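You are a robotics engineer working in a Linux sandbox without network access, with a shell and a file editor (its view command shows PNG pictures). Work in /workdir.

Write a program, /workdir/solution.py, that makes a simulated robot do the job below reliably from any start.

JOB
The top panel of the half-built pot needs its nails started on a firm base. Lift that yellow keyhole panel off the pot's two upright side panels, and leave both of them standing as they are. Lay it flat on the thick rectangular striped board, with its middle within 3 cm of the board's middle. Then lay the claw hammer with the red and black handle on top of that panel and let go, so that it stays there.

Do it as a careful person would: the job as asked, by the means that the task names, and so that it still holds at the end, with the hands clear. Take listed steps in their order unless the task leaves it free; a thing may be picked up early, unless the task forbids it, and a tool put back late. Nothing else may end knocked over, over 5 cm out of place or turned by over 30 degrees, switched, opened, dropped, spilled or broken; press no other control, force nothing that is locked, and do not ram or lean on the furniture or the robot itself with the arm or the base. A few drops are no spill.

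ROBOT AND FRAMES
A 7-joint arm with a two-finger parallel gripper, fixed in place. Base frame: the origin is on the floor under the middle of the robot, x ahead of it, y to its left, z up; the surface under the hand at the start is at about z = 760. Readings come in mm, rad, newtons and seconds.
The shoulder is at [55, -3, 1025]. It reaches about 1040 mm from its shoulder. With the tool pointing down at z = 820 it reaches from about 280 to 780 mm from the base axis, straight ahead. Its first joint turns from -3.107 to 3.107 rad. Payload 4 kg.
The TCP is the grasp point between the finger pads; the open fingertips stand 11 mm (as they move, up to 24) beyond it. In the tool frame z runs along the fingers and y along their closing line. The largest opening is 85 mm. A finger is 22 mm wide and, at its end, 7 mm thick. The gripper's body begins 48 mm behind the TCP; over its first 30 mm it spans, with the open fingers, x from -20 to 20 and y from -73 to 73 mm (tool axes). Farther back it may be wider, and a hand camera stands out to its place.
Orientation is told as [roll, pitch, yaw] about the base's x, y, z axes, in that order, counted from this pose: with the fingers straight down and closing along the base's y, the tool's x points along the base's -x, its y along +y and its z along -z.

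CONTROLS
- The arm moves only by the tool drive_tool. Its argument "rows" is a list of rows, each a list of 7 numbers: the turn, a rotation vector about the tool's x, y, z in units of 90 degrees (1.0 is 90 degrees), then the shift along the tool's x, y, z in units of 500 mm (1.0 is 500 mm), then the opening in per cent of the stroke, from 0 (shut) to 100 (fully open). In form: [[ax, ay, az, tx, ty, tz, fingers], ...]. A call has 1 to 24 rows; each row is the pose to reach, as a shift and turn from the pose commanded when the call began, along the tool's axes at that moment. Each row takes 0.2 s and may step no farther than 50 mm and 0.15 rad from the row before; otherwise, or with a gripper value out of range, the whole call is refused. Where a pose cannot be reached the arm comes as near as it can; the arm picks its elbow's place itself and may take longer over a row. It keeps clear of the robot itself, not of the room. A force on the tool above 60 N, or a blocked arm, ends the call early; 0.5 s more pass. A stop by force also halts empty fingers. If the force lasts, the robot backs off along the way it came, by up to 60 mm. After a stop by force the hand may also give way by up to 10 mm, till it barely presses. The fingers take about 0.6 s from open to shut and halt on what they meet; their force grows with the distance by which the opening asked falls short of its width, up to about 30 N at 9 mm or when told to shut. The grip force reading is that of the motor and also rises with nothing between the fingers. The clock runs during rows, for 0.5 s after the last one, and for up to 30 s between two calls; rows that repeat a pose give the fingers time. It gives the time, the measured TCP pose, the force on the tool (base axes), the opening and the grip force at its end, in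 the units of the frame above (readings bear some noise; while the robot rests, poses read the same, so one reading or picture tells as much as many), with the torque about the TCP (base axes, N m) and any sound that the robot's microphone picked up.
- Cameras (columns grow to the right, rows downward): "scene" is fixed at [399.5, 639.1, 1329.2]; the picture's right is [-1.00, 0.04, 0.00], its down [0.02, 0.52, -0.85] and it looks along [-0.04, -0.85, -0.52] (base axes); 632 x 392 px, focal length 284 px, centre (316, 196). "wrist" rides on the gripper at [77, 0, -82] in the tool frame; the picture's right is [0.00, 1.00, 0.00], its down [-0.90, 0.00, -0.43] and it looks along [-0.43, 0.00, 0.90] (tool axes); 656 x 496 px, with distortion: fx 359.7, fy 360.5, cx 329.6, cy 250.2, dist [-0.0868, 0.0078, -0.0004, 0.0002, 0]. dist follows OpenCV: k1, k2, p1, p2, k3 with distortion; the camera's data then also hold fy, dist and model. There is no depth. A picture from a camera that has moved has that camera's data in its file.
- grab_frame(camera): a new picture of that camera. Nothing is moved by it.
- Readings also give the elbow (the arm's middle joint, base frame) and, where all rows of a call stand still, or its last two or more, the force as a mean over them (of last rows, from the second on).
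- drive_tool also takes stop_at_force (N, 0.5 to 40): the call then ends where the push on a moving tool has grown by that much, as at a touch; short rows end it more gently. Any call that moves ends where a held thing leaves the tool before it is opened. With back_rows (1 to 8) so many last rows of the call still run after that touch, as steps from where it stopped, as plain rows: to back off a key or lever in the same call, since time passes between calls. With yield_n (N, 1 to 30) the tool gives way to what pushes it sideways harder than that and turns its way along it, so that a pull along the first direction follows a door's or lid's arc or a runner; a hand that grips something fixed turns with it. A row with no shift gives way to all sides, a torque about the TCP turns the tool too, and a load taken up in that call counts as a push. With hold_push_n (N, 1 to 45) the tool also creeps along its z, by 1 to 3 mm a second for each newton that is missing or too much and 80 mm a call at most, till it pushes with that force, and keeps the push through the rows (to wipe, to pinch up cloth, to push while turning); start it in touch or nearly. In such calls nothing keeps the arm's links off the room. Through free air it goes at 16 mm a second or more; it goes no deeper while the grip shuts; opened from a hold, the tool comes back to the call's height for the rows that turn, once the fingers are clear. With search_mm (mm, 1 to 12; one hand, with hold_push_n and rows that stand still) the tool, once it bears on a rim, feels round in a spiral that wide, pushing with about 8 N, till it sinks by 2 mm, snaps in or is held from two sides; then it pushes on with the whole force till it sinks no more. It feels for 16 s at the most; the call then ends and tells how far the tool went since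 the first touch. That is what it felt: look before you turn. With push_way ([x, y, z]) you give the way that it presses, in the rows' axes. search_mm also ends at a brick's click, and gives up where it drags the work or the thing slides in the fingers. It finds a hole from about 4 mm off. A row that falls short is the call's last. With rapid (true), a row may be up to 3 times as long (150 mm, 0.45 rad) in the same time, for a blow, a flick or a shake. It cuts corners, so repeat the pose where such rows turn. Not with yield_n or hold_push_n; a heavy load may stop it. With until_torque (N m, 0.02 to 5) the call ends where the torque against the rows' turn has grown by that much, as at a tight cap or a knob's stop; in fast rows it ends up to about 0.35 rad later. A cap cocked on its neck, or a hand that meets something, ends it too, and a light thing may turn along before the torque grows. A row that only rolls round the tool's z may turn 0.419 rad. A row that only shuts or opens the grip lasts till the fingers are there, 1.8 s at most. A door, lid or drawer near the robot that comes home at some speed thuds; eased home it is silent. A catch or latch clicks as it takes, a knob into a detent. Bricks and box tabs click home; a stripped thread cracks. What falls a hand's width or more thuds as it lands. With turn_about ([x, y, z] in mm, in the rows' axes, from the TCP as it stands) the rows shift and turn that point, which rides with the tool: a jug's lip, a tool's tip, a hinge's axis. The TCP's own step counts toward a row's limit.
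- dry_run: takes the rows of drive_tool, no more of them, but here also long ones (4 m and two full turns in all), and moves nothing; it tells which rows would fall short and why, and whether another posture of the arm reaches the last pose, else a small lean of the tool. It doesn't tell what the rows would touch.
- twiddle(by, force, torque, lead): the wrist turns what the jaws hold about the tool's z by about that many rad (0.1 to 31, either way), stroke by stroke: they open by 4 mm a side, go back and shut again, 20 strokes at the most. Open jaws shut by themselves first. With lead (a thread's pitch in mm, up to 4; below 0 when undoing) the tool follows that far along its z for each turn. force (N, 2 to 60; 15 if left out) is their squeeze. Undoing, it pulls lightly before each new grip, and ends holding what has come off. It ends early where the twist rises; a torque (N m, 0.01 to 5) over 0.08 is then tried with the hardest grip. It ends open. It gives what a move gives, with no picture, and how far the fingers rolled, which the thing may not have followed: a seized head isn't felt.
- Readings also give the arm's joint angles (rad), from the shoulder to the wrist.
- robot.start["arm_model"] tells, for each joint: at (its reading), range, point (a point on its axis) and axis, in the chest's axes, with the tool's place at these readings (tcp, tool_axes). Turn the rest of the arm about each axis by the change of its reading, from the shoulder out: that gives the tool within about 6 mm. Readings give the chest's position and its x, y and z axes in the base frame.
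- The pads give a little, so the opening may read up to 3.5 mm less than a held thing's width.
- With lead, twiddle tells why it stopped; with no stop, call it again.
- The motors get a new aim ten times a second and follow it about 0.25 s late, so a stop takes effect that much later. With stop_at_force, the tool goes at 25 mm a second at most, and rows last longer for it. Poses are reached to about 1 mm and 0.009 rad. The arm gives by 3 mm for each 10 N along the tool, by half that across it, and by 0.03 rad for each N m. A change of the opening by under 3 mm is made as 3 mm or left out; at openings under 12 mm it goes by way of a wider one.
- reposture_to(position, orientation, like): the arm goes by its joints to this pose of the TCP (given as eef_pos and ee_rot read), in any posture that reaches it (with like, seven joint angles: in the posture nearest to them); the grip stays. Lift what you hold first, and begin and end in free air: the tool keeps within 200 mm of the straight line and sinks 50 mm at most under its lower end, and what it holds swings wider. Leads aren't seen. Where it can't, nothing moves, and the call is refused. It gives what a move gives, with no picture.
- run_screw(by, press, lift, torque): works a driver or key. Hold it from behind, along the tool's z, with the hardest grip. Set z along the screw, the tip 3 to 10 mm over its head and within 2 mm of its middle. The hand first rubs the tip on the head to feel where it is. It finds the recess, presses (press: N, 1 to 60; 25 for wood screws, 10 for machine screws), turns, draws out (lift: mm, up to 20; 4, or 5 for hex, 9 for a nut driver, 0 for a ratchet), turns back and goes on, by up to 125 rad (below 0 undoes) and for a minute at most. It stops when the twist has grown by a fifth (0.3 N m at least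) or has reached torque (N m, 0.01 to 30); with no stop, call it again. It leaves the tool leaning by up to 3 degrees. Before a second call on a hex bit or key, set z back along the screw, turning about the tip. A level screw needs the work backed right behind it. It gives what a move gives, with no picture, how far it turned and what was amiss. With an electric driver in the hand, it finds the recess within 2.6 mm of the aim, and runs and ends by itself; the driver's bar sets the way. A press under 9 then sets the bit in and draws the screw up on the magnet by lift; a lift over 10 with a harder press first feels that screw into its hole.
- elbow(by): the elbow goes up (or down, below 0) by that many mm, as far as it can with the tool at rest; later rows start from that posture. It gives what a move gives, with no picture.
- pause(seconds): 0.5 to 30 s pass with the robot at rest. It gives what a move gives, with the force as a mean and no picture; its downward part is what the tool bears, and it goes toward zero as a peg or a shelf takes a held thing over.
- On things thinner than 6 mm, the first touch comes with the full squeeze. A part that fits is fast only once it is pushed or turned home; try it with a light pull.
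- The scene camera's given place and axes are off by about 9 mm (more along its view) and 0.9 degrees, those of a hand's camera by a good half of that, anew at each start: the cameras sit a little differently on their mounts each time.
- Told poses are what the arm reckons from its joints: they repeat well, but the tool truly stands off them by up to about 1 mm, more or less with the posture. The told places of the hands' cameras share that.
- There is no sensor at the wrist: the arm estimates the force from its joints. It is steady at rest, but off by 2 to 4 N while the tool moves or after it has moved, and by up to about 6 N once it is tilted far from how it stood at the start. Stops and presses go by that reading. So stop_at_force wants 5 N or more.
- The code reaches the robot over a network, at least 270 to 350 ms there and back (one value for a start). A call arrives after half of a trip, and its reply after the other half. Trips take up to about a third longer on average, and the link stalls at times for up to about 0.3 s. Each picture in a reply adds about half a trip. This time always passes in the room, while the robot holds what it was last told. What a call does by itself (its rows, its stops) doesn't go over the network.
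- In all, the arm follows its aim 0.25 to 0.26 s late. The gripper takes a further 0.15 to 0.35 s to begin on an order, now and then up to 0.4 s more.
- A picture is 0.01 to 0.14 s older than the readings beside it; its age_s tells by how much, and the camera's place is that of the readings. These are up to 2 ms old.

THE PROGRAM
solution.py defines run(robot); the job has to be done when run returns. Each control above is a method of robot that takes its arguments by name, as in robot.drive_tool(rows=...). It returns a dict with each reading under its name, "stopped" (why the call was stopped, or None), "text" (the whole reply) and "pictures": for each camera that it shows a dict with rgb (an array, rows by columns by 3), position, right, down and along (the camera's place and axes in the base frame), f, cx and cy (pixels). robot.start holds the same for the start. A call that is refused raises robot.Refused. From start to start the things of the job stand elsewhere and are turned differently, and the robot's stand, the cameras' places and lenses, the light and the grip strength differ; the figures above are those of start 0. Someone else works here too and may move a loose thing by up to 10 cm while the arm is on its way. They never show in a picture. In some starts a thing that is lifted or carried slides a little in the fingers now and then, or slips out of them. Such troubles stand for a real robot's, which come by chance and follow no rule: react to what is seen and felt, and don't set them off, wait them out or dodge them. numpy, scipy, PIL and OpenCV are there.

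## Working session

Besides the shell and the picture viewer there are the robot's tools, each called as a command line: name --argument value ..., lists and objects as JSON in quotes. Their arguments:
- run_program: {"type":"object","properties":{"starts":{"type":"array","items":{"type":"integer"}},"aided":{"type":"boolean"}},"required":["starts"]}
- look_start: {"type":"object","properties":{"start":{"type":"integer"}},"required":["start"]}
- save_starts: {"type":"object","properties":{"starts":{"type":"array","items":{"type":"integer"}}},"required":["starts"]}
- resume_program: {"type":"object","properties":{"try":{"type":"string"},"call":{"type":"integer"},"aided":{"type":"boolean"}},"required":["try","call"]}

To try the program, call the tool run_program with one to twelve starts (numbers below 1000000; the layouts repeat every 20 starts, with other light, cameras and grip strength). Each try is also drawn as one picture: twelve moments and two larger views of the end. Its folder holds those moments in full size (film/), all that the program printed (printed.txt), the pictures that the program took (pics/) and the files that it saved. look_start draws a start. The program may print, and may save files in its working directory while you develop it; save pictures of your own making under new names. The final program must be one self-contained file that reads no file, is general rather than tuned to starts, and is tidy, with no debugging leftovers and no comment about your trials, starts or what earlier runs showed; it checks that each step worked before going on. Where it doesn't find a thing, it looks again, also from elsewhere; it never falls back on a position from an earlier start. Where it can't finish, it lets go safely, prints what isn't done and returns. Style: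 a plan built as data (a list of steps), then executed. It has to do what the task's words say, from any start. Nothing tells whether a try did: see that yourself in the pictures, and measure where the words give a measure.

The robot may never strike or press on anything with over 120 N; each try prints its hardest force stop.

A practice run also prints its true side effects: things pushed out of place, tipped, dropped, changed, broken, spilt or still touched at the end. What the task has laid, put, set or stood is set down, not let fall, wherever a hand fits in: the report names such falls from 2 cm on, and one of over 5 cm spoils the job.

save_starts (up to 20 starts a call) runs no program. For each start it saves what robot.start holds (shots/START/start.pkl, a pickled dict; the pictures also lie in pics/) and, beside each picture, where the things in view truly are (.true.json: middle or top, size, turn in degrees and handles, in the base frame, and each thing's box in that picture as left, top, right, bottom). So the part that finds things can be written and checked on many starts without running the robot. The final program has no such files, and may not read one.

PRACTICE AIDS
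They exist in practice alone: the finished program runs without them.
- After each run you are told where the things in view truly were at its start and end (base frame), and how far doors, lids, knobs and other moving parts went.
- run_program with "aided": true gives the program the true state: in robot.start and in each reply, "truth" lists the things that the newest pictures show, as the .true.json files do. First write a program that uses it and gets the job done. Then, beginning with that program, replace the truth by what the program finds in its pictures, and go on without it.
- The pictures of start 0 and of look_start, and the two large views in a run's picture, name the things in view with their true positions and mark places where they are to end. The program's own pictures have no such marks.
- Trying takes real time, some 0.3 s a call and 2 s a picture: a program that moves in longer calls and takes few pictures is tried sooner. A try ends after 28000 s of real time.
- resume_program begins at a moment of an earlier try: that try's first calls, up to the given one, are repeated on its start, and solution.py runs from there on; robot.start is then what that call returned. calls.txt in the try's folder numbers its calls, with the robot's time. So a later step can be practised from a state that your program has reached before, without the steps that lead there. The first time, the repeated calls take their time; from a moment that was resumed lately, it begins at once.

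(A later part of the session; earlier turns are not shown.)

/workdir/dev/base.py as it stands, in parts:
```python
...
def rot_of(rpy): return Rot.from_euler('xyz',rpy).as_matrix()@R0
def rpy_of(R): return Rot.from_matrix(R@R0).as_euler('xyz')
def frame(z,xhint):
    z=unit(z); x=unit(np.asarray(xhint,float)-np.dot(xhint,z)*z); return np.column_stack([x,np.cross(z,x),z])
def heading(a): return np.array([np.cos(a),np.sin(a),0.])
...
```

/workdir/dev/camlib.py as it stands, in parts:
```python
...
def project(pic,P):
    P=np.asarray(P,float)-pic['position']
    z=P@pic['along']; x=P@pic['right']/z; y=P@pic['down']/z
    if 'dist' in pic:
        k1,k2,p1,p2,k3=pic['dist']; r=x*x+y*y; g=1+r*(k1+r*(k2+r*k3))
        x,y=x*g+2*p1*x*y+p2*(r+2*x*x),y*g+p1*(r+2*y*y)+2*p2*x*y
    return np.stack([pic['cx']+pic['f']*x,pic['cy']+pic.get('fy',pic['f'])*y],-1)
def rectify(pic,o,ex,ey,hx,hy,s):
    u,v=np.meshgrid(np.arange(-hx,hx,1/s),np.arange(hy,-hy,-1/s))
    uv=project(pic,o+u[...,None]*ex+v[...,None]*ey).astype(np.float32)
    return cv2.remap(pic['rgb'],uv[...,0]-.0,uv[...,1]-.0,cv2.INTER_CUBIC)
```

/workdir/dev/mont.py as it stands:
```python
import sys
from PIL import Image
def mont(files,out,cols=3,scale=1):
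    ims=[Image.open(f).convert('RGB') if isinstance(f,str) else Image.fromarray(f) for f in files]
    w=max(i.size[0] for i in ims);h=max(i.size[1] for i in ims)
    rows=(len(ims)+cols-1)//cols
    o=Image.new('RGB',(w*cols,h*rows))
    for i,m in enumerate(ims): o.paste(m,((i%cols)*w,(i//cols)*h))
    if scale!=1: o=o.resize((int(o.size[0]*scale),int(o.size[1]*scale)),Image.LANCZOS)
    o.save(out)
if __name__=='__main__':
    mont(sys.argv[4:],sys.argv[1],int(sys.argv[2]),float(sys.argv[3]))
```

View /workdir/pics/a.png

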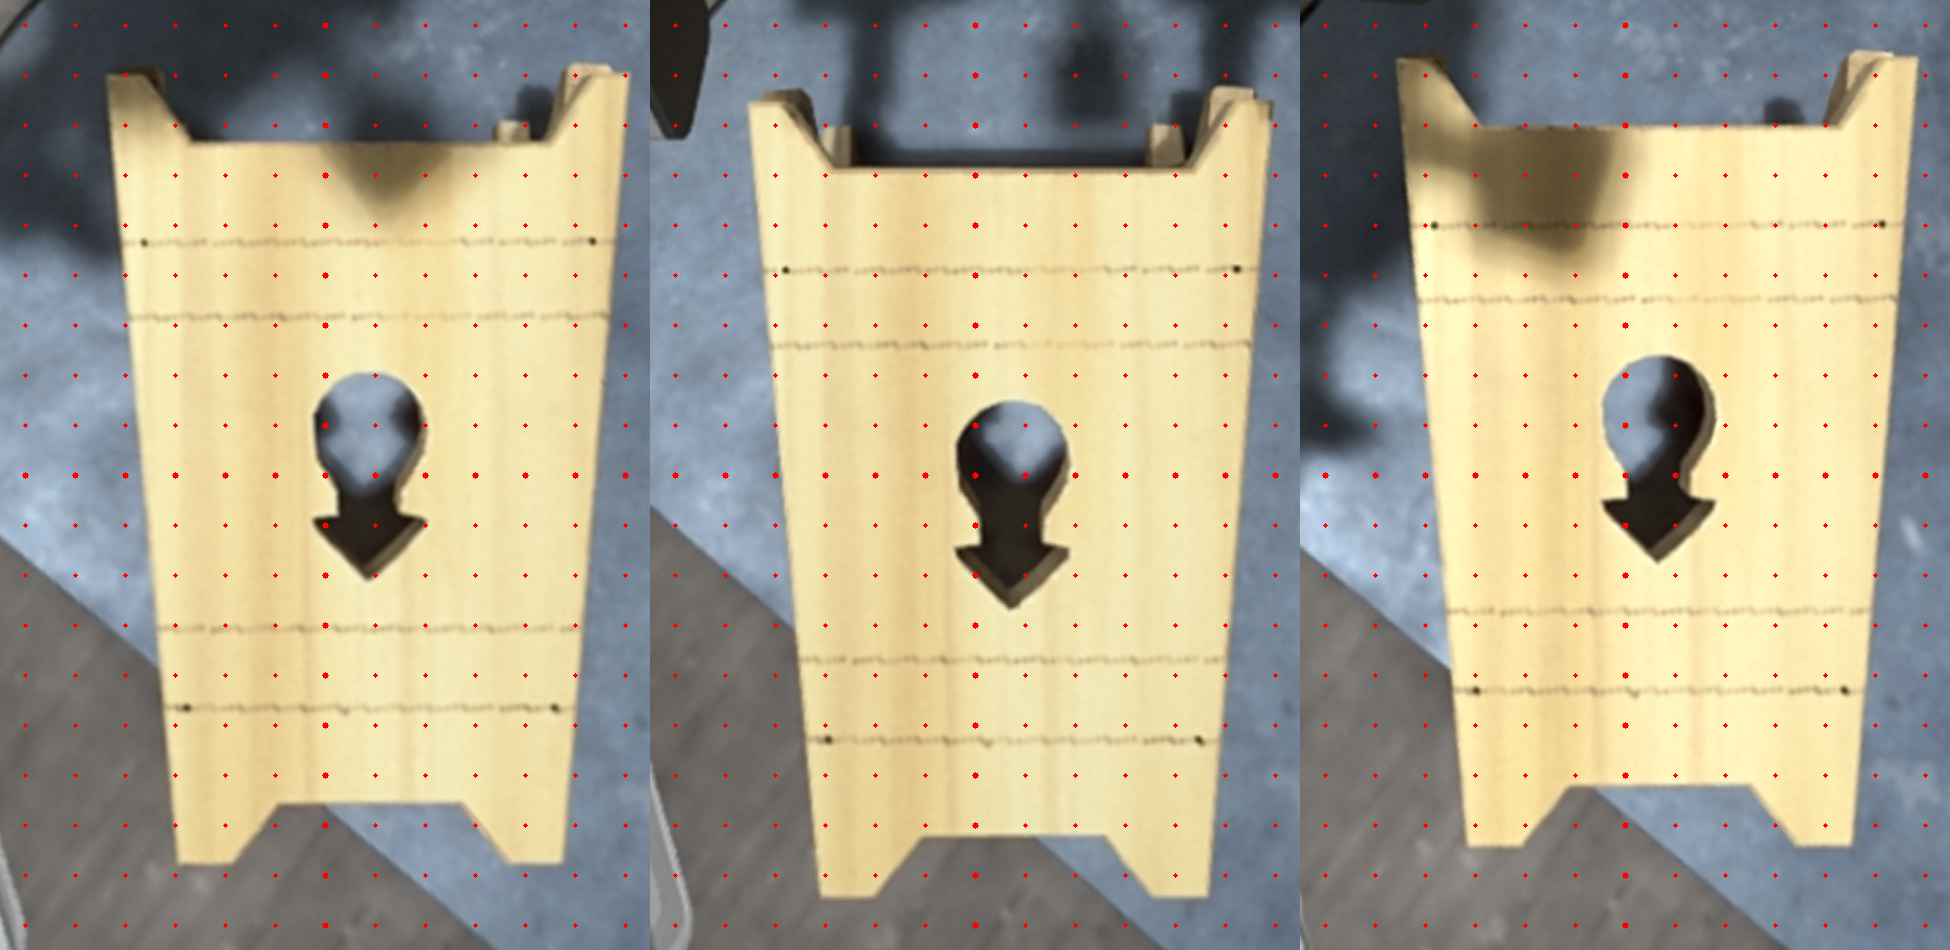

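```bash
cd /workdir; cat > dev/reach.py <<'E'
import sys,json; sys.path.insert(0,'dev')
from base import *
D=np.radians
def truth(s):
    t={}
    for c in('scene','wrist'):
        for x in json.load(open(f'shots/{s}/pics/000_{c}.true.json'))['things']:
            if x['name']=='drilled keyhole panel' and x['centre'][2]<830: continue
            t[x['name']]=x
    return t
if __name__=='__main__':
  for s in range(20):
    t=truth(s); c=np.array(t['drilled keyhole panel']['centre']); yaw=D(t['drilled keyhole panel']['yaw'])
    P=Rot.from_euler('xz',[D(10),yaw]).as_matrix()
    row=[]
    for tilt in (20,25,30,35,40,45,50,55,60,65):
        e=np.array([np.sin(D(5)),-np.cos(D(5)),0]); z=P@(np.sin(D(tilt))*e+np.array([0,0,-np.cos(D(tilt))]))
        x=P@(np.cos(D(tilt))*e+np.array([0,0,np.sin(D(tilt))]))
        corner=c+P@np.array([-26,-3,5-10.])
        tcp=corner-23*z+11*x
        w=tcp-309.5*z
        row.append(np.linalg.norm(w-[60,0,1025]))
    print(s,np.round(row))
E
python3 dev/reach.py
```

```text
0 [729. 705. 681. 658. 636. 615. 596. 578. 562. 549.]
1 [741. 716. 692. 668. 644. 622. 602. 583. 566. 552.]
2 [729. 705. 681. 658. 636. 615. 596. 578. 562. 549.]
3 [768. 745. 723. 701. 681. 661. 643. 627. 613. 601.]
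4 [760. 741. 723. 706. 690. 675. 661. 650. 639. 631.]
5 [729. 705. 681. 658. 636. 615. 596. 578. 562. 549.]
6 [789. 764. 739. 716. 693. 671. 651. 632. 616. 602.]
7 [804. 778. 753. 728. 704. 681. 660. 640. 623. 608.]
8 [776. 749. 723. 697. 672. 648. 626. 605. 586. 570.]
9 [768. 745. 723. 701. 681. 661. 643. 627. 613. 601.]
10 [821. 795. 769. 743. 719. 695. 673. 653. 634. 618.]
11 [741. 716. 692. 668. 644. 622. 602. 583. 566. 552.]
12 [855. 828. 801. 775. 750. 726. 703. 683. 664. 647.]
13 [766. 755. 746. 737. 730. 723. 718. 713. 711. 709.]
14 [776. 749. 723. 697. 672. 648. 626. 605. 586. 570.]
15 [729. 705. 681. 658. 636. 615. 596. 578. 562. 549.]
16 [762. 740. 719. 699. 680. 662. 646. 631. 618. 607.]
17 [804. 778. 753. 728. 704. 681. 660. 640. 623. 608.]
18 [777. 753. 729. 707. 685. 664. 645. 628. 612. 599.]
19 [776. 757. 737. 719. 701. 685. 670. 657. 646. 636.]
```

```bash
cd /workdir; cat >> dev/base.py <<'E'
def ext(w): return 10.5+np.sqrt(57.15**2-(w/2-4.9)**2)-43.0
class Hand:
    def __init__(s,robot):
        s.robot=robot; s.take(robot.start); s.grip=100*s.r['width']/85.1; s.grip=min(s.grip,100)
    def take(s,r):
        s.r=r; s.p=np.array(r['eef_pos']); s.R=rot_of(r['ee_rot']); s.q=np.array(r['joint angles']); return r
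    def line(s,p,R=None,w=None,step=40,turn=.12,hold=0,**kw):
        R=s.R if R is None else R
        if w is not None: s.grip=float(np.clip(w/.85,0,100))
        d=s.R.T@(np.asarray(p)-s.p); rv=Rot.from_matrix(s.R.T@R).as_rotvec()
        n=int(min(24-hold,max(1,np.ceil(np.linalg.norm(d)/step),np.ceil(np.linalg.norm(rv)/turn))))
        rows=[[*(rv*k/(np.pi/2)),*(d*k/500),s.grip] for k in list(np.arange(1,n+1)/n)+[1]*hold]
        r=s.take(s.robot.drive_tool(rows=[[float(v) for v in r] for r in rows],**kw))
        print('line',np.round(p,1),'err',(s.p-p).round(1),np.round(Rot.from_matrix(s.R@R.T).as_rotvec(),3),'F',r['ft_force'],'M',r['moment'],'w',r['width'],r['grasp_force'],r['stopped'],list(r.get('pictures',{})))
        return r
    def jump(s,p,R,like=None):
        kw={} if like is None else {'like':[float(v) for v in like]}
        r=s.take(s.robot.reposture_to(position=[float(v) for v in p],orientation=rpy_of(R).tolist(),**kw))
        print('jump',np.round(p,1),'err',(s.p-p).round(1),r['joint angles'],r['stopped'])
        return r
E
cat > dev/ex2.py <<'E'
def run(robot):
    tr={t['name']:t for t in robot.start['truth']}
    c=np.array(tr['drilled keyhole panel']['centre']); b=np.array(tr['scrap board']['centre'])
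    D=np.radians; H=Hand(robot); out=[]
    def snap(tag):
        r=robot.grab_frame(camera='wrist'); out.append((tag,H.r['text'],r['pictures']['wrist']))
    R=frame([0,0,-1],heading(D(tr['scrap board']['yaw']+90)))
    H.jump(b+[0,0,120],R,like=[0,.5,0,1.8,0,.9,0])
    for w in (85,70,48,30,0):
        r=H.line(np.r_[b[:2],785+ext(w)+8],R,w,hold=3); snap(f'w{w}')
        if w==85: print(r['text'])
        r=H.line(np.r_[b[:2],785+ext(w)-8],R,w,step=1,stop_at_force=6); print('ext',w,H.p[2]-785,ext(w))
        if w==85: print(r['text'])
        H.line(np.r_[b[:2],830],R)
    H.line(b+[0,0,200],R,50)
    P=Rot.from_euler('xz',[D(10),D(tr['drilled keyhole panel']['yaw'])]).as_matrix()
    tilt=D(40); e=np.array([np.sin(D(5)),-np.cos(D(5)),0]); z=P@(np.sin(tilt)*e+np.array([0,0,-np.cos(tilt)]))
    R=frame(z,P[:,2]); w=50
    def at(depth): return c+P@np.array([-3.5-w/2+3.5-0,-4,5-depth])+P@np.array([3.5-3.5,0,0])-ext(w)*z+11*R[:,0]+P@np.array([-3.5,0,0])
    H.jump(at(-100),R,like=[0,.9,0,1,0,.9,0]); snap('p100')
    H.line(at(-40),R,hold=1); snap('p40')
    H.line(at(-8),R,hold=1); snap('p8')
    H.line(at(10),R,step=1,stop_at_force=5); snap('in')
    print('depth',(c+5*P[:,2]-(H.p+ext(w)*z-11*R[:,0]))@P[:,2])
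    pickle.dump(out,open('views.pkl','wb'))
E
cat dev/base.py dev/ex2.py > solution.py
```

```text
(no output)
```

run_program --starts '[0]' --aided true

```text
start 0: the program ran to its end; ended at 55 s after 30 calls; force stops 0; side effects: work panel doesn't lie flat; picture: runs/003_start0/film.png
truly, at the start (base frame, mm): drilled keyhole panel middle [812.0, -177.0, 836.0], turned 38.0 degrees; scrap board middle [468.0, 134.0, 772.0], turned -94.0 degrees; claw hammer middle [593.0, -238.0, 773.0], turned -123.0 degrees; plain panel middle [841.0, -146.0, 798.0], turned 123.0 degrees; plain panel middle [776.0, -197.0, 798.0], turned 133.0 degrees; drill trigger middle [399.0, -479.0, 785.0], slid to -0.0 (shut 0.0, open 8.0); electric drill middle [410.0, -472.0, 784.0], turned -8.0 degrees
truly, at the end (base frame, mm): drilled keyhole panel middle [812.0, -177.0, 836.0], turned 38.0 degrees; scrap board middle [407.0, 81.0, 772.0], turned -95.0 degrees; claw hammer middle [593.0, -238.0, 773.0], turned -123.0 degrees; plain panel middle [841.0, -146.0, 798.0], turned 123.0 degrees; plain panel middle [776.0, -197.0, 798.0], turned 133.0 degrees; nail middle [722.0, -291.0, 763.0], turned -3.0 degrees; nail middle [788.0, -320.0, 763.0], turned -55.0 degrees; clear tub middle [748.0, -328.0, 789.0], turned -121.0 degrees; nail middle [781.0, -321.0, 763.0], turned -13.0 degrees; nail middle [700.0, -315.0, 763.0], turned -15.0 degrees; nail middle [750.0, -340.0, 763.0], turned -50.0 degrees; nail middle [697.0, -323.0, 763.0], turned -22.0 degrees; nail middle [725.0, -347.0, 763.0], turned -34.0 degrees; nail middle [691.0, -329.0, 763.0], turned -28.0 degrees; nail middle [768.0, -361.0, 763.0], turned -20.0 degrees; rubber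 mat middle [828.0, 6.0, 761.0], turned -90.0 degrees
truly, parts that move: drill trigger slides from 0 (shut) to 8 (open) mm: -0 at the start, -0 to -0 on the way, -0 at the end
 far along as the tool got []
ext 70 16.0 16.08098908009181
line [468. 134. 830.] err [-0.2 -0.3 -0.1] [ 0.002  0.002 -0.001] F [0.6, -0.8, 3.1] M [0.09, -0.16, -0.03] w 69.9 0.0 None []
line [468.  134.  814.4] err [ 0.6 -0.1 -0.5] [ 0.002  0.003 -0.001] F [0.8, -1.1, 0.7] M [0.08, -0.06, 0.17] w 48.1 0.1 None []
line [468.  134.  798.4] err [-0.1  0.1  7.8] [ 0.002  0.003 -0.001] F [-1.4, -0.6, 2.7] M [-0.04, -0.37, 0.23] w 48.3 0.0 stopped in row 12: the force on the tool changed by as much as was asked; the commanded pose now lies on the row's line, as far along as the tool got []
ext 48 21.200000000000045 21.363832949391934
line [468. 134. 830.] err [-0.4 -0.1  0. ] [ 0.002 -0.005  0.   ] F [-0.5, 0.3, 0.7] M [-0.06, -0.14, -0.04] w 48.1 0.1 None []
line [468.  134.  816.8] err [ 0.2  0.1 -0.2] [-0.007  0.004  0.   ] F [1.3, 0.0, 1.7] M [-0.12, 0.15, 0.09] w 30.4 0.2 None []
line [468.  134.  800.8] err [0.4 0.4 7.7] [0.002 0.004 0.   ] F [-1.2, -0.4, 2.5] M [0.01, -0.24, 0.08] w 30.4 0.1 stopped in row 12: the force on the tool changed by as much as was asked; the commanded pose now lies on the row's line, as far along as the tool got []
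ext 30 23.5 23.750444442688632
line [468. 134. 830.] err [-0.6 -0.8 -0.6] [ 0.002 -0.005  0.   ] F [-1.4, 0.1, 0.6] M [-0.02, -0.34, -0.11] w 30.4 0.0 None []
line [468.  134.  817.4] err [0.  0.5 0.4] [ 0.002 -0.005  0.   ] F [0.2, -0.2, 0.0] M [-0.01, -0.05, 0.19] w 0.0 22.5 None []
line [468.  134.  801.4] err [0.2 0.1 7.1] [-0.005  0.     0.   ] F [0.0, -2.7, 0.5] M [0.28, -0.05, 0.1] w 0.0 22.5 stopped in row 13: the force on the tool changed by as much as was asked; the commanded pose now lies on the row's line, as far along as the tool got []
ext 0 23.5 24.439551280283197
line [468. 134. 830.] err [-0.8  0.1  0.3] [ 0.004  0.002 -0.002] F [-0.5, -0.7, 0.8] M [0.07, -0.1, -0.15] w 0.0 22.3 None []
line [468. 134. 972.] err [ 1.  -0.3  0.3] [0. 0. 0.] F [-1.4, -0.8, 1.4] M [0.05, -0.31, -0.01] w 50.4 0.0 None []
jump [ 802.3 -211.5  962.4] err [-0.3 -0.6  0.3] [-0.03, 0.916, 0.363, 0.843, 0.0, 0.97, -0.634] None
line [ 795.8 -203.3  903.3] err [-0.2  0.8 -0.4] [0.001 0.001 0.002] F [-0.4, -1.1, 1.8] M [0.19, -0.11, 0.22] w 50.4 0.2 None []
line [ 792.4 -198.9  871.8] err [ 0.2 -0.6  0. ] [0.001 0.001 0.002] F [0.4, -1.5, 0.9] M [0.19, -0.05, 0.24] w 50.4 0.1 None []
line [ 790.5 -196.5  854.1] err [0.1 0.6 0.1] [0.001 0.001 0.002] F [0.3, 0.7, 3.1] M [0.06, 0.15, 0.14] w 50.4 0.1 None []
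depth 9.934740915615588
```

```bash
cd /workdir; head -42 runs/003_start0/printed.txt | cut -c1-250; python3 - <<'E'
import sys,pickle; sys.path.insert(0,'dev')
from mont import mont
V=pickle.load(open('runs/003_start0/views.pkl','rb'))
print([v[0] for v in V])
mont([V[i][2]['rgb'] for i in (0,2,5,6,7,8)],'pics/a.png',3)
E
```

```text
jump [468. 134. 892.] err [ 0.4 -0.3 -0.2] [0.339, 0.463, 0.03, 1.798, -0.012, 0.883, -0.372] None
line [468.  134.  803.5] err [-0.5  0.8 -0.2] [ 0.005 -0.     0.   ] F [0.3, -1.7, 1.0] M [0.16, -0.06, 0.11] w 85.1 0.0 None []
t: 8.1
eef_pos: [467.5, 134.8, 803.3]
ee_rot: [-0.005, 0.0, 3.072]
ft_force: [0.3, -1.7, 1.0]
mean force: [0.17, -1.52, 0.85]
moment: [0.16, -0.06, 0.11]
width: 85.1
grasp_force: 0.0
joint angles: [0.328, 0.618, 0.021, 1.897, -0.028, 0.625, -0.358]
elbow: [292.9, 72.8, 1368.0]
joints allow a turn about the tool's z of: [3.665, -4.538]
chest position: [-0.1, 0.0, 1024.9]
chest axes: [[1.0, 0.0, 0.0], [0.0, 1.0, 0.0], [0.0, 0.0, 1.0]]
line [468.  134.  787.5] err [0.1 0.1 8.1] [-0.002  0.     0.   ] F [0.0, -1.2, 3.3] M [0.06, -0.06, 0.14] w 85.1 0.8 stopped in row 12: the force on the tool changed by as much as was asked; the commanded pose now lies on the row's line, as far alon
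ext 85 10.600000000000023 10.539081077550897
t: 12.1
eef_pos: [468.1, 134.1, 795.6]
ee_rot: [0.002, 0.0, 3.072]
ft_force: [0.0, -1.2, 3.3]
moment: [0.06, -0.06, 0.14]
width: 85.1
grasp_force: 0.8
joint angles: [0.333, 0.635, 0.026, 1.899, -0.024, 0.607, -0.363]
elbow: [298.1, 77.0, 1362.9]
joints allow a turn about the tool's z of: [3.665, -4.538]
chest position: [-0.1, 0.0, 1024.9]
chest axes: [[1.0, 0.0, 0.0], [0.0, 1.0, 0.0], [0.0, 0.0, 1.0]]
stopped in row 12: the force on the tool changed by as much as was asked; the commanded pose now lies on the row's line, as far along as the tool got
line [468. 134. 830.] err [-0.6 -0.6  0.2] [ 0.002 -0.002  0.   ] F [0.0, 0.2, 0.9] M [-0.12, -0.14, -0.08] w 85.1 0.0 None []
line [468.  134.  809.1] err [-0.1  0.3 -0.5] [-0.    -0.002  0.   ] F [-1.1, -1.0, 1.3] M [0.11, -0.29, 0.03] w 70.4 0.0 None []
line [468.  134.  793.1] err [0.5 0.7 7.9] [-0.002  0.     0.   ] F [0.6, -0.1, 2.0] M [0.01, -0.05, 0.07] w 70.4 0.1 stopped in row 13: the force on the tool changed by as much as was asked; the commanded pose now lies on the row's line, as far alon
ext 70 16.0 16.08098908009181
line [468. 134. 830.] err [-0.2 -0.3 -0.1] [ 0.002  0.002 -0.001] F [0.6, -0.8, 3.1] M [0.09, -0.16, -0.03] w 69.9 0.0 None []
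line [468.  134.  814.4] err [ 0.6 -0.1 -0.5] [ 0.002  0.003 -0.001] F [0.8, -1.1, 0.7] M [0.08, -0.06, 0.17] w 48.1 0.1 None []
line [468.  134.  798.4] err [-0.1  0.1  7.8] [ 0.002  0.003 -0.001] F [-1.4, -0.6, 2.7] M [-0.04, -0.37, 0.23] w 48.3 0.0 stopped in row 12: the force on the tool changed by as much as was asked; the commanded pose now lies on the row's line, as far
ext 48 21.200000000000045 21.363832949391934
line [468. 134. 830.] err [-0.4 -0.1  0. ] [ 0.002 -0.005  0.   ] F [-0.5, 0.3, 0.7] M [-0.06, -0.14, -0.04] w 48.1 0.1 None []
line [468.  134.  816.8] err [ 0.2  0.1 -0.2] [-0.007  0.004  0.   ] F [1.3, 0.0, 1.7] M [-0.12, 0.15, 0.09] w 30.4 0.2 None []
line [468.  134.  800.8] err [0.4 0.4 7.7] [0.002 0.004 0.   ] F [-1.2, -0.4, 2.5] M [0.01, -0.24, 0.08] w 30.4 0.1 stopped in row 12: the force on the tool changed by as much as was asked; the commanded pose now lies on the row's line, as far along 
ext 30 23.5 23.750444442688632
['w85', 'w70', 'w48', 'w30', 'w0', 'p100', 'p40', 'p8', 'in']
```

View /workdir/pics/a.png

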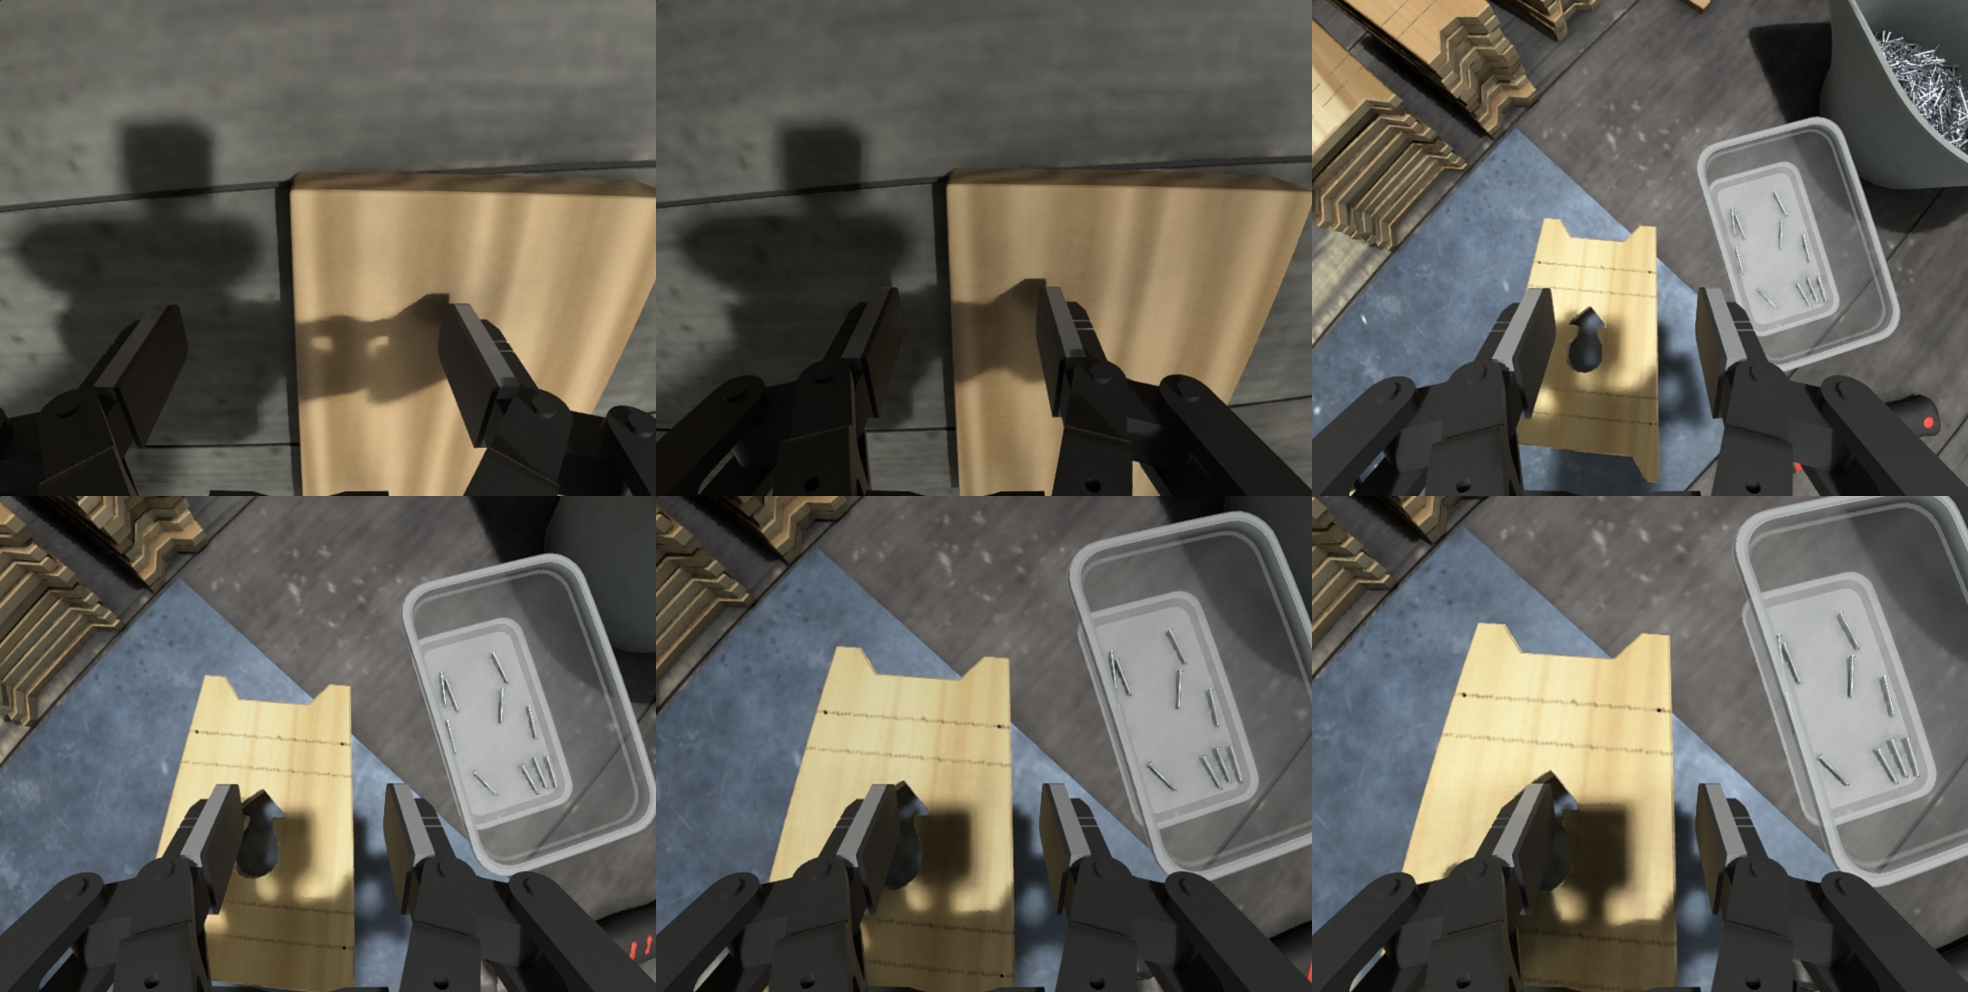

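```bash
cd /workdir; tail -4 runs/003_start0/calls.txt; cat > dev/ex3.py <<'E'
def run(robot):
    c=np.array([812.,-177,836]); b=np.array([407.,81,785])
    D=np.radians; H=Hand(robot); out=[]
    def snap(tag):
        r=robot.grab_frame(camera='wrist'); out.append((tag,H.r['text'],r['pictures']['wrist'])); print(tag,[(t['name'],t['centre'],t['yaw'],t['tilt']) for t in r['truth'] if 'panel' in t['name'] or 'hammer' in t['name']])
    P=Rot.from_euler('xz',[D(10),D(38)]).as_matrix()
    tilt=D(40); e=np.array([np.sin(D(5)),-np.cos(D(5)),0]); z=P@(np.sin(tilt)*e+np.array([0,0,-np.cos(tilt)]))
    R=frame(z,P[:,2]); w=40
    def at(depth): return c+P@np.array([-25.85,-5,5-depth])-ext(w)*z+11*R[:,0]
    H.line(at(10),R,45,hold=2); snap('45')
    H.line(at(10),R,0,hold=3); snap('shut')
    H.line(at(0),R,step=3); snap('up10')
    H.line(at(-80),R,step=15); snap('up80')
    rel_R=R.T@P; rel_p=R.T@(c-at(10))
    P2=Rot.from_euler('z',D(175)).as_matrix()
    P2=Rot.from_euler('z',D(10)).as_matrix()
    R2=P2@rel_R.T; p2=b+[0,0,5]-R2@rel_p
    H.line(p2+[0,0,120],R2,step=25); snap('over')
    H.line(p2+[0,0,12],R2,step=15); snap('near')
    H.line(p2-[0,0,6],R2,step=1,stop_at_force=5); snap('down')
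    H.line(H.p,R2,46,hold=2); snap('open')
    H.line(H.p+[0,0,60],R2,step=10); snap('off')
    pickle.dump(out,open('views.pkl','wb'))
E
cat dev/base.py dev/ex3.py > solution.py
```

```text
27 49.2 s drive_tool
28 49.6 s grab_frame
29 54.5 s drive_tool
30 54.9 s grab_frame
```

resume_program --try "runs/003_start0" --call 29 --aided true

```text
start 0: the program ran to its end; ended at 82 s after 18 calls; force stops 0; side effects: none; picture: runs/004_start0/film.png
truly, at the start (base frame, mm): drilled keyhole panel middle [812.0, -177.0, 836.0], turned 38.0 degrees; scrap board middle [468.0, 134.0, 772.0], turned -94.0 degrees; claw hammer middle [593.0, -238.0, 773.0], turned -123.0 degrees; plain panel middle [841.0, -146.0, 798.0], turned 123.0 degrees; plain panel middle [776.0, -197.0, 798.0], turned 133.0 degrees; drill trigger middle [399.0, -479.0, 785.0], slid to -0.0 (shut 0.0, open 8.0); electric drill middle [410.0, -472.0, 784.0], turned -8.0 degrees
truly, at the end (base frame, mm): drilled keyhole panel middle [408.0, 87.0, 790.0], turned 12.0 degrees; scrap board middle [407.0, 81.0, 772.0], turned -95.0 degrees; claw hammer middle [593.0, -238.0, 773.0], turned -123.0 degrees; plain panel middle [841.0, -146.0, 798.0], turned 123.0 degrees; plain panel middle [776.0, -197.0, 798.0], turned 133.0 degrees; wooden pot middle [572.0, 303.0, 841.0], turned -88.0 degrees; wooden pot middle [673.0, 318.0, 842.0], turned -89.0 degrees; wooden pot middle [664.0, 422.0, 841.0], turned -88.0 degrees; drilled keyhole panel middle [821.0, 111.0, 799.0], turned -118.0 degrees
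truly, parts that move: drill trigger slides from 0 (shut) to 8 (open) mm: -0 at the start, -0 to -0 on the way, -0 at the end
 129.0, 90)]
line [ 802.2 -207.4  943.9] err [-0.2  0.1 -0.7] [-0.     0.     0.001] F [-0.6, -1.6, -0.7] M [0.1, -0.23, 0.08] w 35.6 29.4 None []
up80 [('drilled keyhole panel', [823.0, -188.0, 925.0], 38.0, 10), ('claw hammer', [593.0, -238.0, 773.0], -123.0, 3), ('plain panel', [841.0, -146.0, 798.0], 123.0, 90), ('plain panel', [776.0, -197.0, 798.0], 133.0, 90)]
line [380.8  77.5 929.4] err [-0.3  0.1 -1.3] [-0.001 -0.002  0.001] F [0.2, -1.2, 1.9] M [0.51, -0.01, 0.0] w 34.7 30.0 None []
over [('drilled keyhole panel', [408.0, 87.0, 907.0], 12.0, 1), ('claw hammer', [593.0, -238.0, 773.0], -123.0, 3), ('plain panel', [841.0, -146.0, 798.0], 123.0, 90), ('plain panel', [776.0, -197.0, 798.0], 133.0, 90)]
line [380.8  77.5 821.4] err [ 0.5 -0.3 -0.6] [ 0.001 -0.001  0.003] F [-0.3, -0.8, 1.3] M [0.31, -0.05, 0.23] w 34.7 30.2 None []
near [('drilled keyhole panel', [408.0, 87.0, 800.0], 12.0, 1), ('claw hammer', [593.0, -238.0, 773.0], -123.0, 3), ('plain panel', [841.0, -146.0, 798.0], 123.0, 90), ('plain panel', [776.0, -197.0, 798.0], 133.0, 90), ('drilled keyhole panel', [821.0, 111.0, 799.0], -118.0, 10)]
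line [380.8  77.5 803.4] err [0.3 0.1 7.8] [-0.003 -0.006  0.001] F [-0.1, -0.4, 3.5] M [0.07, -0.18, 0.15] w 34.7 29.5 stopped in row 14: the force on the tool changed by as much as was asked; the commanded pose now lies on the row's line, as far along as the tool got []
down [('drilled keyhole panel', [408.0, 87.0, 790.0], 12.0, 0), ('claw hammer', [593.0, -238.0, 773.0], -123.0, 3), ('plain panel', [841.0, -146.0, 798.0], 123.0, 90), ('plain panel', [776.0, -197.0, 798.0], 133.0, 90), ('drilled keyhole panel', [821.0, 111.0, 799.0], -118.0, 10)]
line [381.1  77.6 811.2] err [-0.1  0.  -0.8] [0.005 0.003 0.   ] F [1.1, -0.1, 1.6] M [0.18, 0.11, 0.05] w 45.5 0.0 None []
open [('drilled keyhole panel', [408.0, 87.0, 790.0], 12.0, 0), ('claw hammer', [593.0, -238.0, 773.0], -123.0, 3), ('plain panel', [841.0, -146.0, 798.0], 123.0, 90), ('plain panel', [776.0, -197.0, 798.0], 133.0, 90), ('drilled keyhole panel', [821.0, 111.0, 799.0], -118.0, 10)]
line [381.   77.6 870.4] err [0.  0.5 0.3] [ 0.002  0.002 -0.007] F [1.3, 0.8, 0.7] M [0.03, 0.09, -0.24] w 45.5 0.1 None []
off [('drilled keyhole panel', [408.0, 87.0, 790.0], 12.0, 0), ('claw hammer', [593.0, -238.0, 773.0], -123.0, 3), ('plain panel', [841.0, -146.0, 798.0], 123.0, 90), ('plain panel', [776.0, -197.0, 798.0], 133.0, 90), ('drilled keyhole panel', [821.0, 111.0, 799.0], -118.0, 10)]
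```

```bash
cd /workdir; head -7 runs/004_start0/printed.txt | cut -c1-330; python3 - <<'E'
import sys,pickle; sys.path.insert(0,'dev')
from mont import mont
V=pickle.load(open('runs/004_start0/views.pkl','rb'))
print([v[0] for v in V])
mont([V[i][2]['rgb'] for i in (0,1,3,4,6,8)],'pics/a.png',3,.8)
E
```

```text
line [ 792.6 -195.1  855.3] err [-0.2 -0.4 -0.5] [-0.     0.    -0.007] F [-0.6, -0.4, 0.7] M [0.02, -0.17, 0.2] w 45.5 0.0 None []
45 [('drilled keyhole panel', [812.0, -177.0, 836.0], 38.0, 10), ('claw hammer', [593.0, -238.0, 773.0], -123.0, 3), ('plain panel', [841.0, -146.0, 798.0], 123.0, 90), ('plain panel', [776.0, -197.0, 798.0], 133.0, 90)]
line [ 792.6 -195.1  855.3] err [ 0.4  0.2 -0.1] [-0.     0.     0.001] F [0.0, 0.7, 1.6] M [-0.07, -0.03, 0.14] w 35.6 29.5 None []
shut [('drilled keyhole panel', [814.0, -176.0, 837.0], 38.0, 10), ('claw hammer', [593.0, -238.0, 773.0], -123.0, 3), ('plain panel', [841.0, -146.0, 798.0], 123.0, 90), ('plain panel', [776.0, -196.0, 798.0], 150.0, 92)]
line [ 793.7 -196.4  865.1] err [ 0.  -0.2  0.9] [-0.     0.     0.001] F [1.2, -1.2, -0.9] M [0.16, 0.12, 0.07] w 35.6 29.8 None []
up10 [('drilled keyhole panel', [815.0, -177.0, 848.0], 38.0, 10), ('claw hammer', [593.0, -238.0, 773.0], -123.0, 3), ('plain panel', [841.0, -146.0, 798.0], 123.0, 90), ('plain panel', [776.0, -197.0, 798.0], 129.0, 90)]
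line [ 802.2 -207.4  943.9] err [-0.2  0.1 -0.7] [-0.     0.     0.001] F [-0.6, -1.6, -0.7] M [0.1, -0.23, 0.08] w 35.6 29.4 None []
['45', 'shut', 'up10', 'up80', 'over', 'near', 'down', 'open', 'off']
```

View /workdir/pics/a.png

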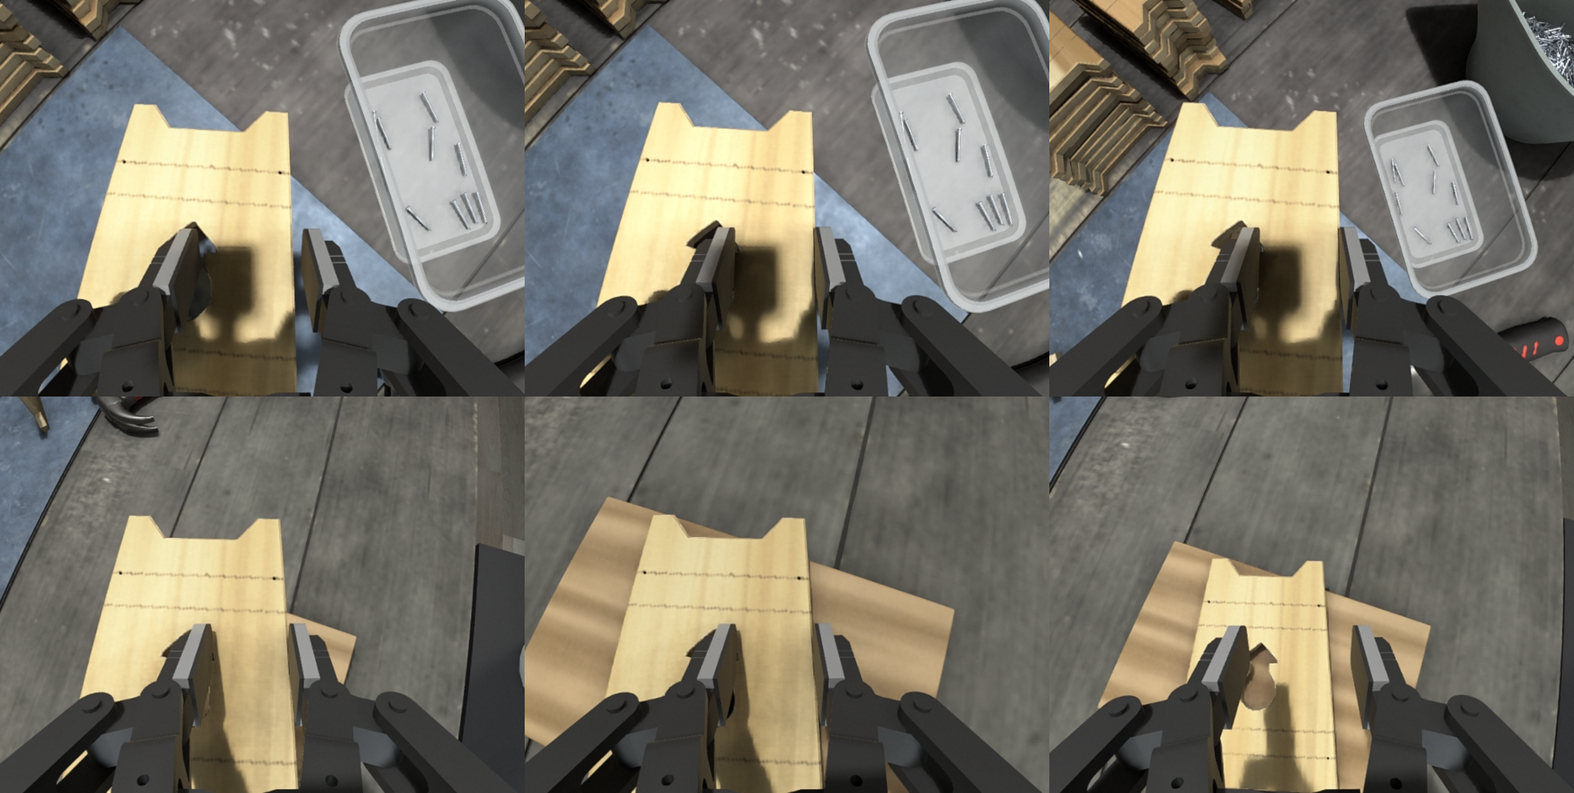

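```bash
cd /workdir; cat > dev/ba.py <<'E'
import sys; sys.path.insert(0,'dev')
from base import *; from camlib import *; from mont import mont
from scipy.optimize import least_squares
from scipy.ndimage import map_coordinates
V=pickle.load(open('runs/002_start0/views.pkl','rb'))
pics=[V[i]['pictures']['wrist'] for i in range(8)]
V3=pickle.load(open('runs/003_start0/views.pkl','rb'))
D=np.radians
def outline(g):
    half=[(g[0],66+g[1]),(46.3+g[2],80),(53,80),(39,-80),(27.9+g[3],-80),(18.5+g[4],-68+g[5])]
    pts=half+[(-x,y) for x,y in half[::-1]]
    return np.array(pts,float)   # clockwise
def samples(poly,step=4):
    P=[];N=[]
    for a,b in zip(poly,np.roll(poly,-1,0)):
        L=np.linalg.norm(b-a); t=(b-a)/L; n=max(1,int(round(L/step/2))*2-2)
        for k in range(n): P.append(a+(b-a)*(k+1)/(n+1)); N.append([-t[1],t[0]])
    return np.c_[P,np.full(len(P),5.)],np.c_[N,np.zeros(len(P))]
def cam(pic,c):
    A=np.column_stack([pic['right'],pic['down'],pic['along']]); A=Rot.from_matrix(A).as_matrix()
    B=A@Rot.from_rotvec(c[3:]).as_matrix()
    return dict(pic,position=pic['position']+A@c[:3],right=B[:,0],down=B[:,1],along=B[:,2])
def feat(pic):
    a=pic['rgb'].astype(np.float32); return (a[...,0]+a[...,1])/2-0.7*a[...,2]
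F=[feat(p) for p in pics]
g0=np.array([36.2,0,0,0,0,0])
x=np.r_[812,-177,836,D(10),0,D(38),np.zeros(6),0,0,0]
x[6]=0
Pm,Nm=samples(outline(g0))
def world(x,P): return P@Rot.from_euler('xyz',x[3:6]).as_matrix().T+x[:3]
for r in (16,12,8,4,3,3):
    obs=[]
    for pic,f in zip(pics,F):
        c=cam(pic,x[6:12]); W=world(x,Pm); Nw=world(x,Pm+Nm)-W
        vis=((c['position']-W)*Nw).sum(1)<-3
        uv=project(c,W); T=project(c,W+np.cross(Nw,world(x,np.array([0,0,1.]))-x[:3]))-uv; T/=np.linalg.norm(T,axis=1)[:,None]
        n=np.c_[-T[:,1],T[:,0]]; n*=np.sign((n*(project(c,W+Nw)-uv)).sum(1))[:,None]
        s=np.arange(-r,r+.01,.25); pts=uv[:,None]+s[None,:,None]*n[:,None]
        pr=map_coordinates(f,[pts[...,1],pts[...,0]],order=3,mode='nearest')
        gr=pr[:,:-4]-pr[:,4:]; k=gr.argmax(1); off=s[2:-2][k]
        ok=vis&(gr.max(1)>8)
        obs.append((ok,uv+off[:,None]*n,n))
    def res(x):
        o=[((project(cam(dict(pic,cx=pic['cx']+x[12],cy=pic['cy']+x[13]),x[6:12]),world(x,Pm+x[14]*Nm)[ok])-e[ok])*n[ok]).sum(1) for pic,(ok,e,n) in zip(pics,obs)]
        return np.concatenate(o+[x[12:14]*100])
    sol=least_squares(res,x,loss='soft_l1',f_scale=.5,x_scale='jac'); x=sol.x
    print(r,x[:3].round(2),np.degrees(x[3:6]).round(2),x[6:9].round(2),np.degrees(x[9:12]).round(2),x[12:].round(2),np.median(np.abs(sol.fun)).round(2),sol.fun.std().round(2))
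np.save('dev/cam0.npy',x)
ex,ey,n=Rot.from_euler('xyz',x[3:6]).as_matrix().T
ims=[]
for pic in (pics[1],pics[2]):
    im=rectify(cam(pic,x[6:12]),x[:3]+5*n,ex,ey,20,30,12).copy()
    for a in range(-20,21,5):
        for b in range(-30,31,5): cv2.circle(im,((a+20)*12,(30-b)*12),2,(255,0,0),-1)
    ims.append(im)
h=V[8]['pictures']['wrist']; a=D(-123)
im=rectify(cam(h,x[6:12]),np.array([593,-238,778.]),heading(a+np.pi/2)*-1,heading(a)*1,65,97,3.7).copy()
for a in range(-60,61,10):
    for b in range(-90,91,10): cv2.circle(im,(int((a+65)*3.7),int((97-b)*3.7)),1 if a and b else 2,(0,255,255),-1)
ims.append(im)
mont(ims,'pics/a.png',3)
E
python3 dev/ba.py
```

```text
16 [ 812.63 -176.41  835.61] [ 9.6   0.09 37.8 ] [ 4.47  4.51 -0.85] [0.01 0.48 0.39] [ 0.   -0.   -0.18] 0.15 1.58
12 [ 812.59 -176.4   835.8 ] [ 9.5   0.22 37.81] [ 4.55  5.06 -2.16] [0.07 0.47 0.39] [ 0.   -0.    0.12] 0.15 0.48
8 [ 812.58 -176.39  835.84] [ 9.49  0.21 37.8 ] [ 4.5   5.09 -2.18] [0.08 0.48 0.39] [ 0.   -0.    0.11] 0.15 0.48
4 [ 812.57 -176.41  835.79] [ 9.5   0.19 37.8 ] [ 4.57  5.06 -2.13] [0.07 0.46 0.39] [ 0.  -0.   0.1] 0.15 0.29
3 [ 812.57 -176.41  835.78] [ 9.48  0.18 37.82] [ 4.58  5.1  -2.19] [0.07 0.47 0.37] [ 0.   -0.    0.12] 0.15 0.28
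3 [ 812.58 -176.43  835.8 ] [ 9.5   0.19 37.79] [ 4.56  5.08 -2.17] [0.07 0.46 0.41] [ 0.   -0.    0.11] 0.15 0.29
```

View /workdir/pics/a.png

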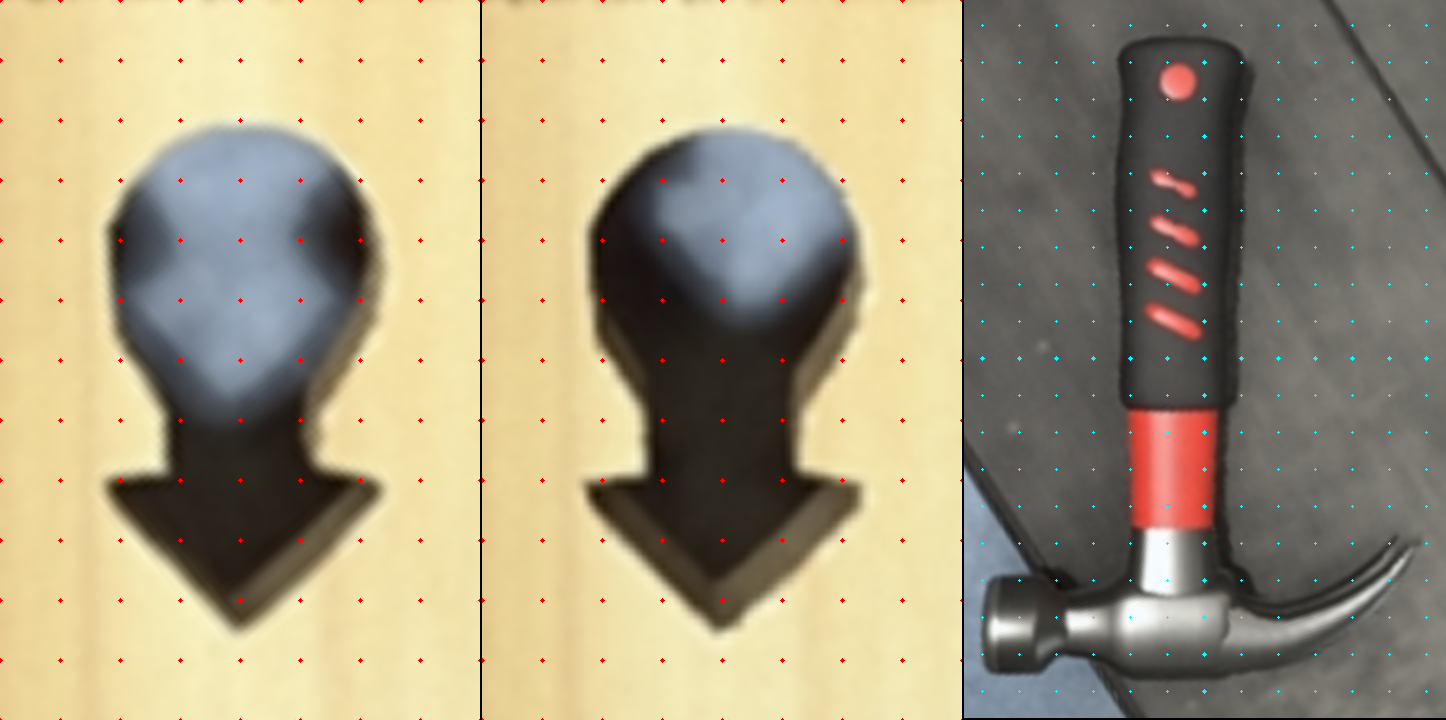

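```bash
cd /workdir; cat > dev/fing.py <<'E'
import sys,re; sys.path.insert(0,'dev')
from base import *; from camlib import *; from mont import mont
x=np.load('dev/cam0.npy')
def cam(pic,c):
    A=np.column_stack([pic['right'],pic['down'],pic['along']]); A=Rot.from_matrix(A).as_matrix()
    B=A@Rot.from_rotvec(c[3:]).as_matrix()
    return dict(pic,position=pic['position']+A@c[:3],right=B[:,0],down=B[:,1],along=B[:,2])
V=pickle.load(open('runs/003_start0/views.pkl','rb'))
def rd(t,k): return np.array(eval(re.search(k+r': (.*)',t).group(1)))
ims=[]
for tag,t,pic in V:
    p=rd(t,'eef_pos');R=rot_of(rd(t,'ee_rot'));w=rd(t,'width')
    print(tag,w,(R.T@(pic['position']-p)).round(2),(R.T@pic['along']).round(4),(R.T@pic['right']).round(4))
for i,box in ((0,(420,280)),(0,(70,280)),(2,(350,270)),(5,(150,270))):
    tag,t,pic=V[i]
    p=rd(t,'eef_pos');R=rot_of(rd(t,'ee_rot'));w=rd(t,'width'); c=cam(pic,x[6:12])
    S=5; im=(255*(pic['rgb'][box[1]:box[1]+180,box[0]:box[0]+140]/255.)**.55).astype(np.uint8); im=cv2.resize(im,None,fx=S,fy=S,interpolation=cv2.INTER_CUBIC)
    for s in(-1,1):
        C=np.array([[a,s*(w/2+b),ext(w)-e] for a in(-11,11) for b in(0,7) for e in(0,37.5)])
        uv=(project(c,C@R.T+p)-box+.5)*S-.5
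        for a in range(8):
            for b in range(a):
                if bin(a^b).count('1')==1:
                    for k in np.linspace(0,1,12): cv2.circle(im,tuple((uv[a]*k+uv[b]*(1-k)).round().astype(int).tolist()),1,(255,0,0),-1)
    ims.append(im)
mont(ims,'pics/a.png',4,.7)
E
python3 dev/fing.py
```

```text
w85 85.1 [ 77.23   0.23 -81.2 ] [-4.290e-01 -5.000e-04  9.033e-01] [6.e-04 1.e+00 8.e-04]
w70 70.4 [ 77.36   0.13 -80.85] [-0.4302 -0.0013  0.9027] [0.     1.     0.0014]
w48 48.1 [ 77.19   0.38 -81.13] [-4.302e-01 -4.000e-04  9.027e-01] [4.e-04 1.e+00 7.e-04]
w30 30.4 [ 77.07   0.69 -81.01] [-4.295e-01 -8.000e-04  9.031e-01] [-8.e-04  1.e+00  5.e-04]
w0 0.0 [ 77.34   0.49 -81.22] [-4.295e-01 -7.000e-04  9.031e-01] [-9.e-04  1.e+00  3.e-04]
p100 50.4 [ 76.99  -0.1  -81.18] [-4.300e-01 -5.000e-04  9.028e-01] [6.e-04 1.e+00 7.e-04]
p40 50.4 [ 77.24   0.1  -80.72] [-0.4293 -0.0022  0.9031] [-0.001   1.      0.0019]
p8 50.4 [ 76.87   0.18 -81.05] [-0.4294 -0.0021  0.9032] [-0.0011  1.      0.0017]
in 50.4 [ 77.22   0.24 -80.96] [-0.4292 -0.0021  0.9032] [-0.001   1.      0.0018]
```

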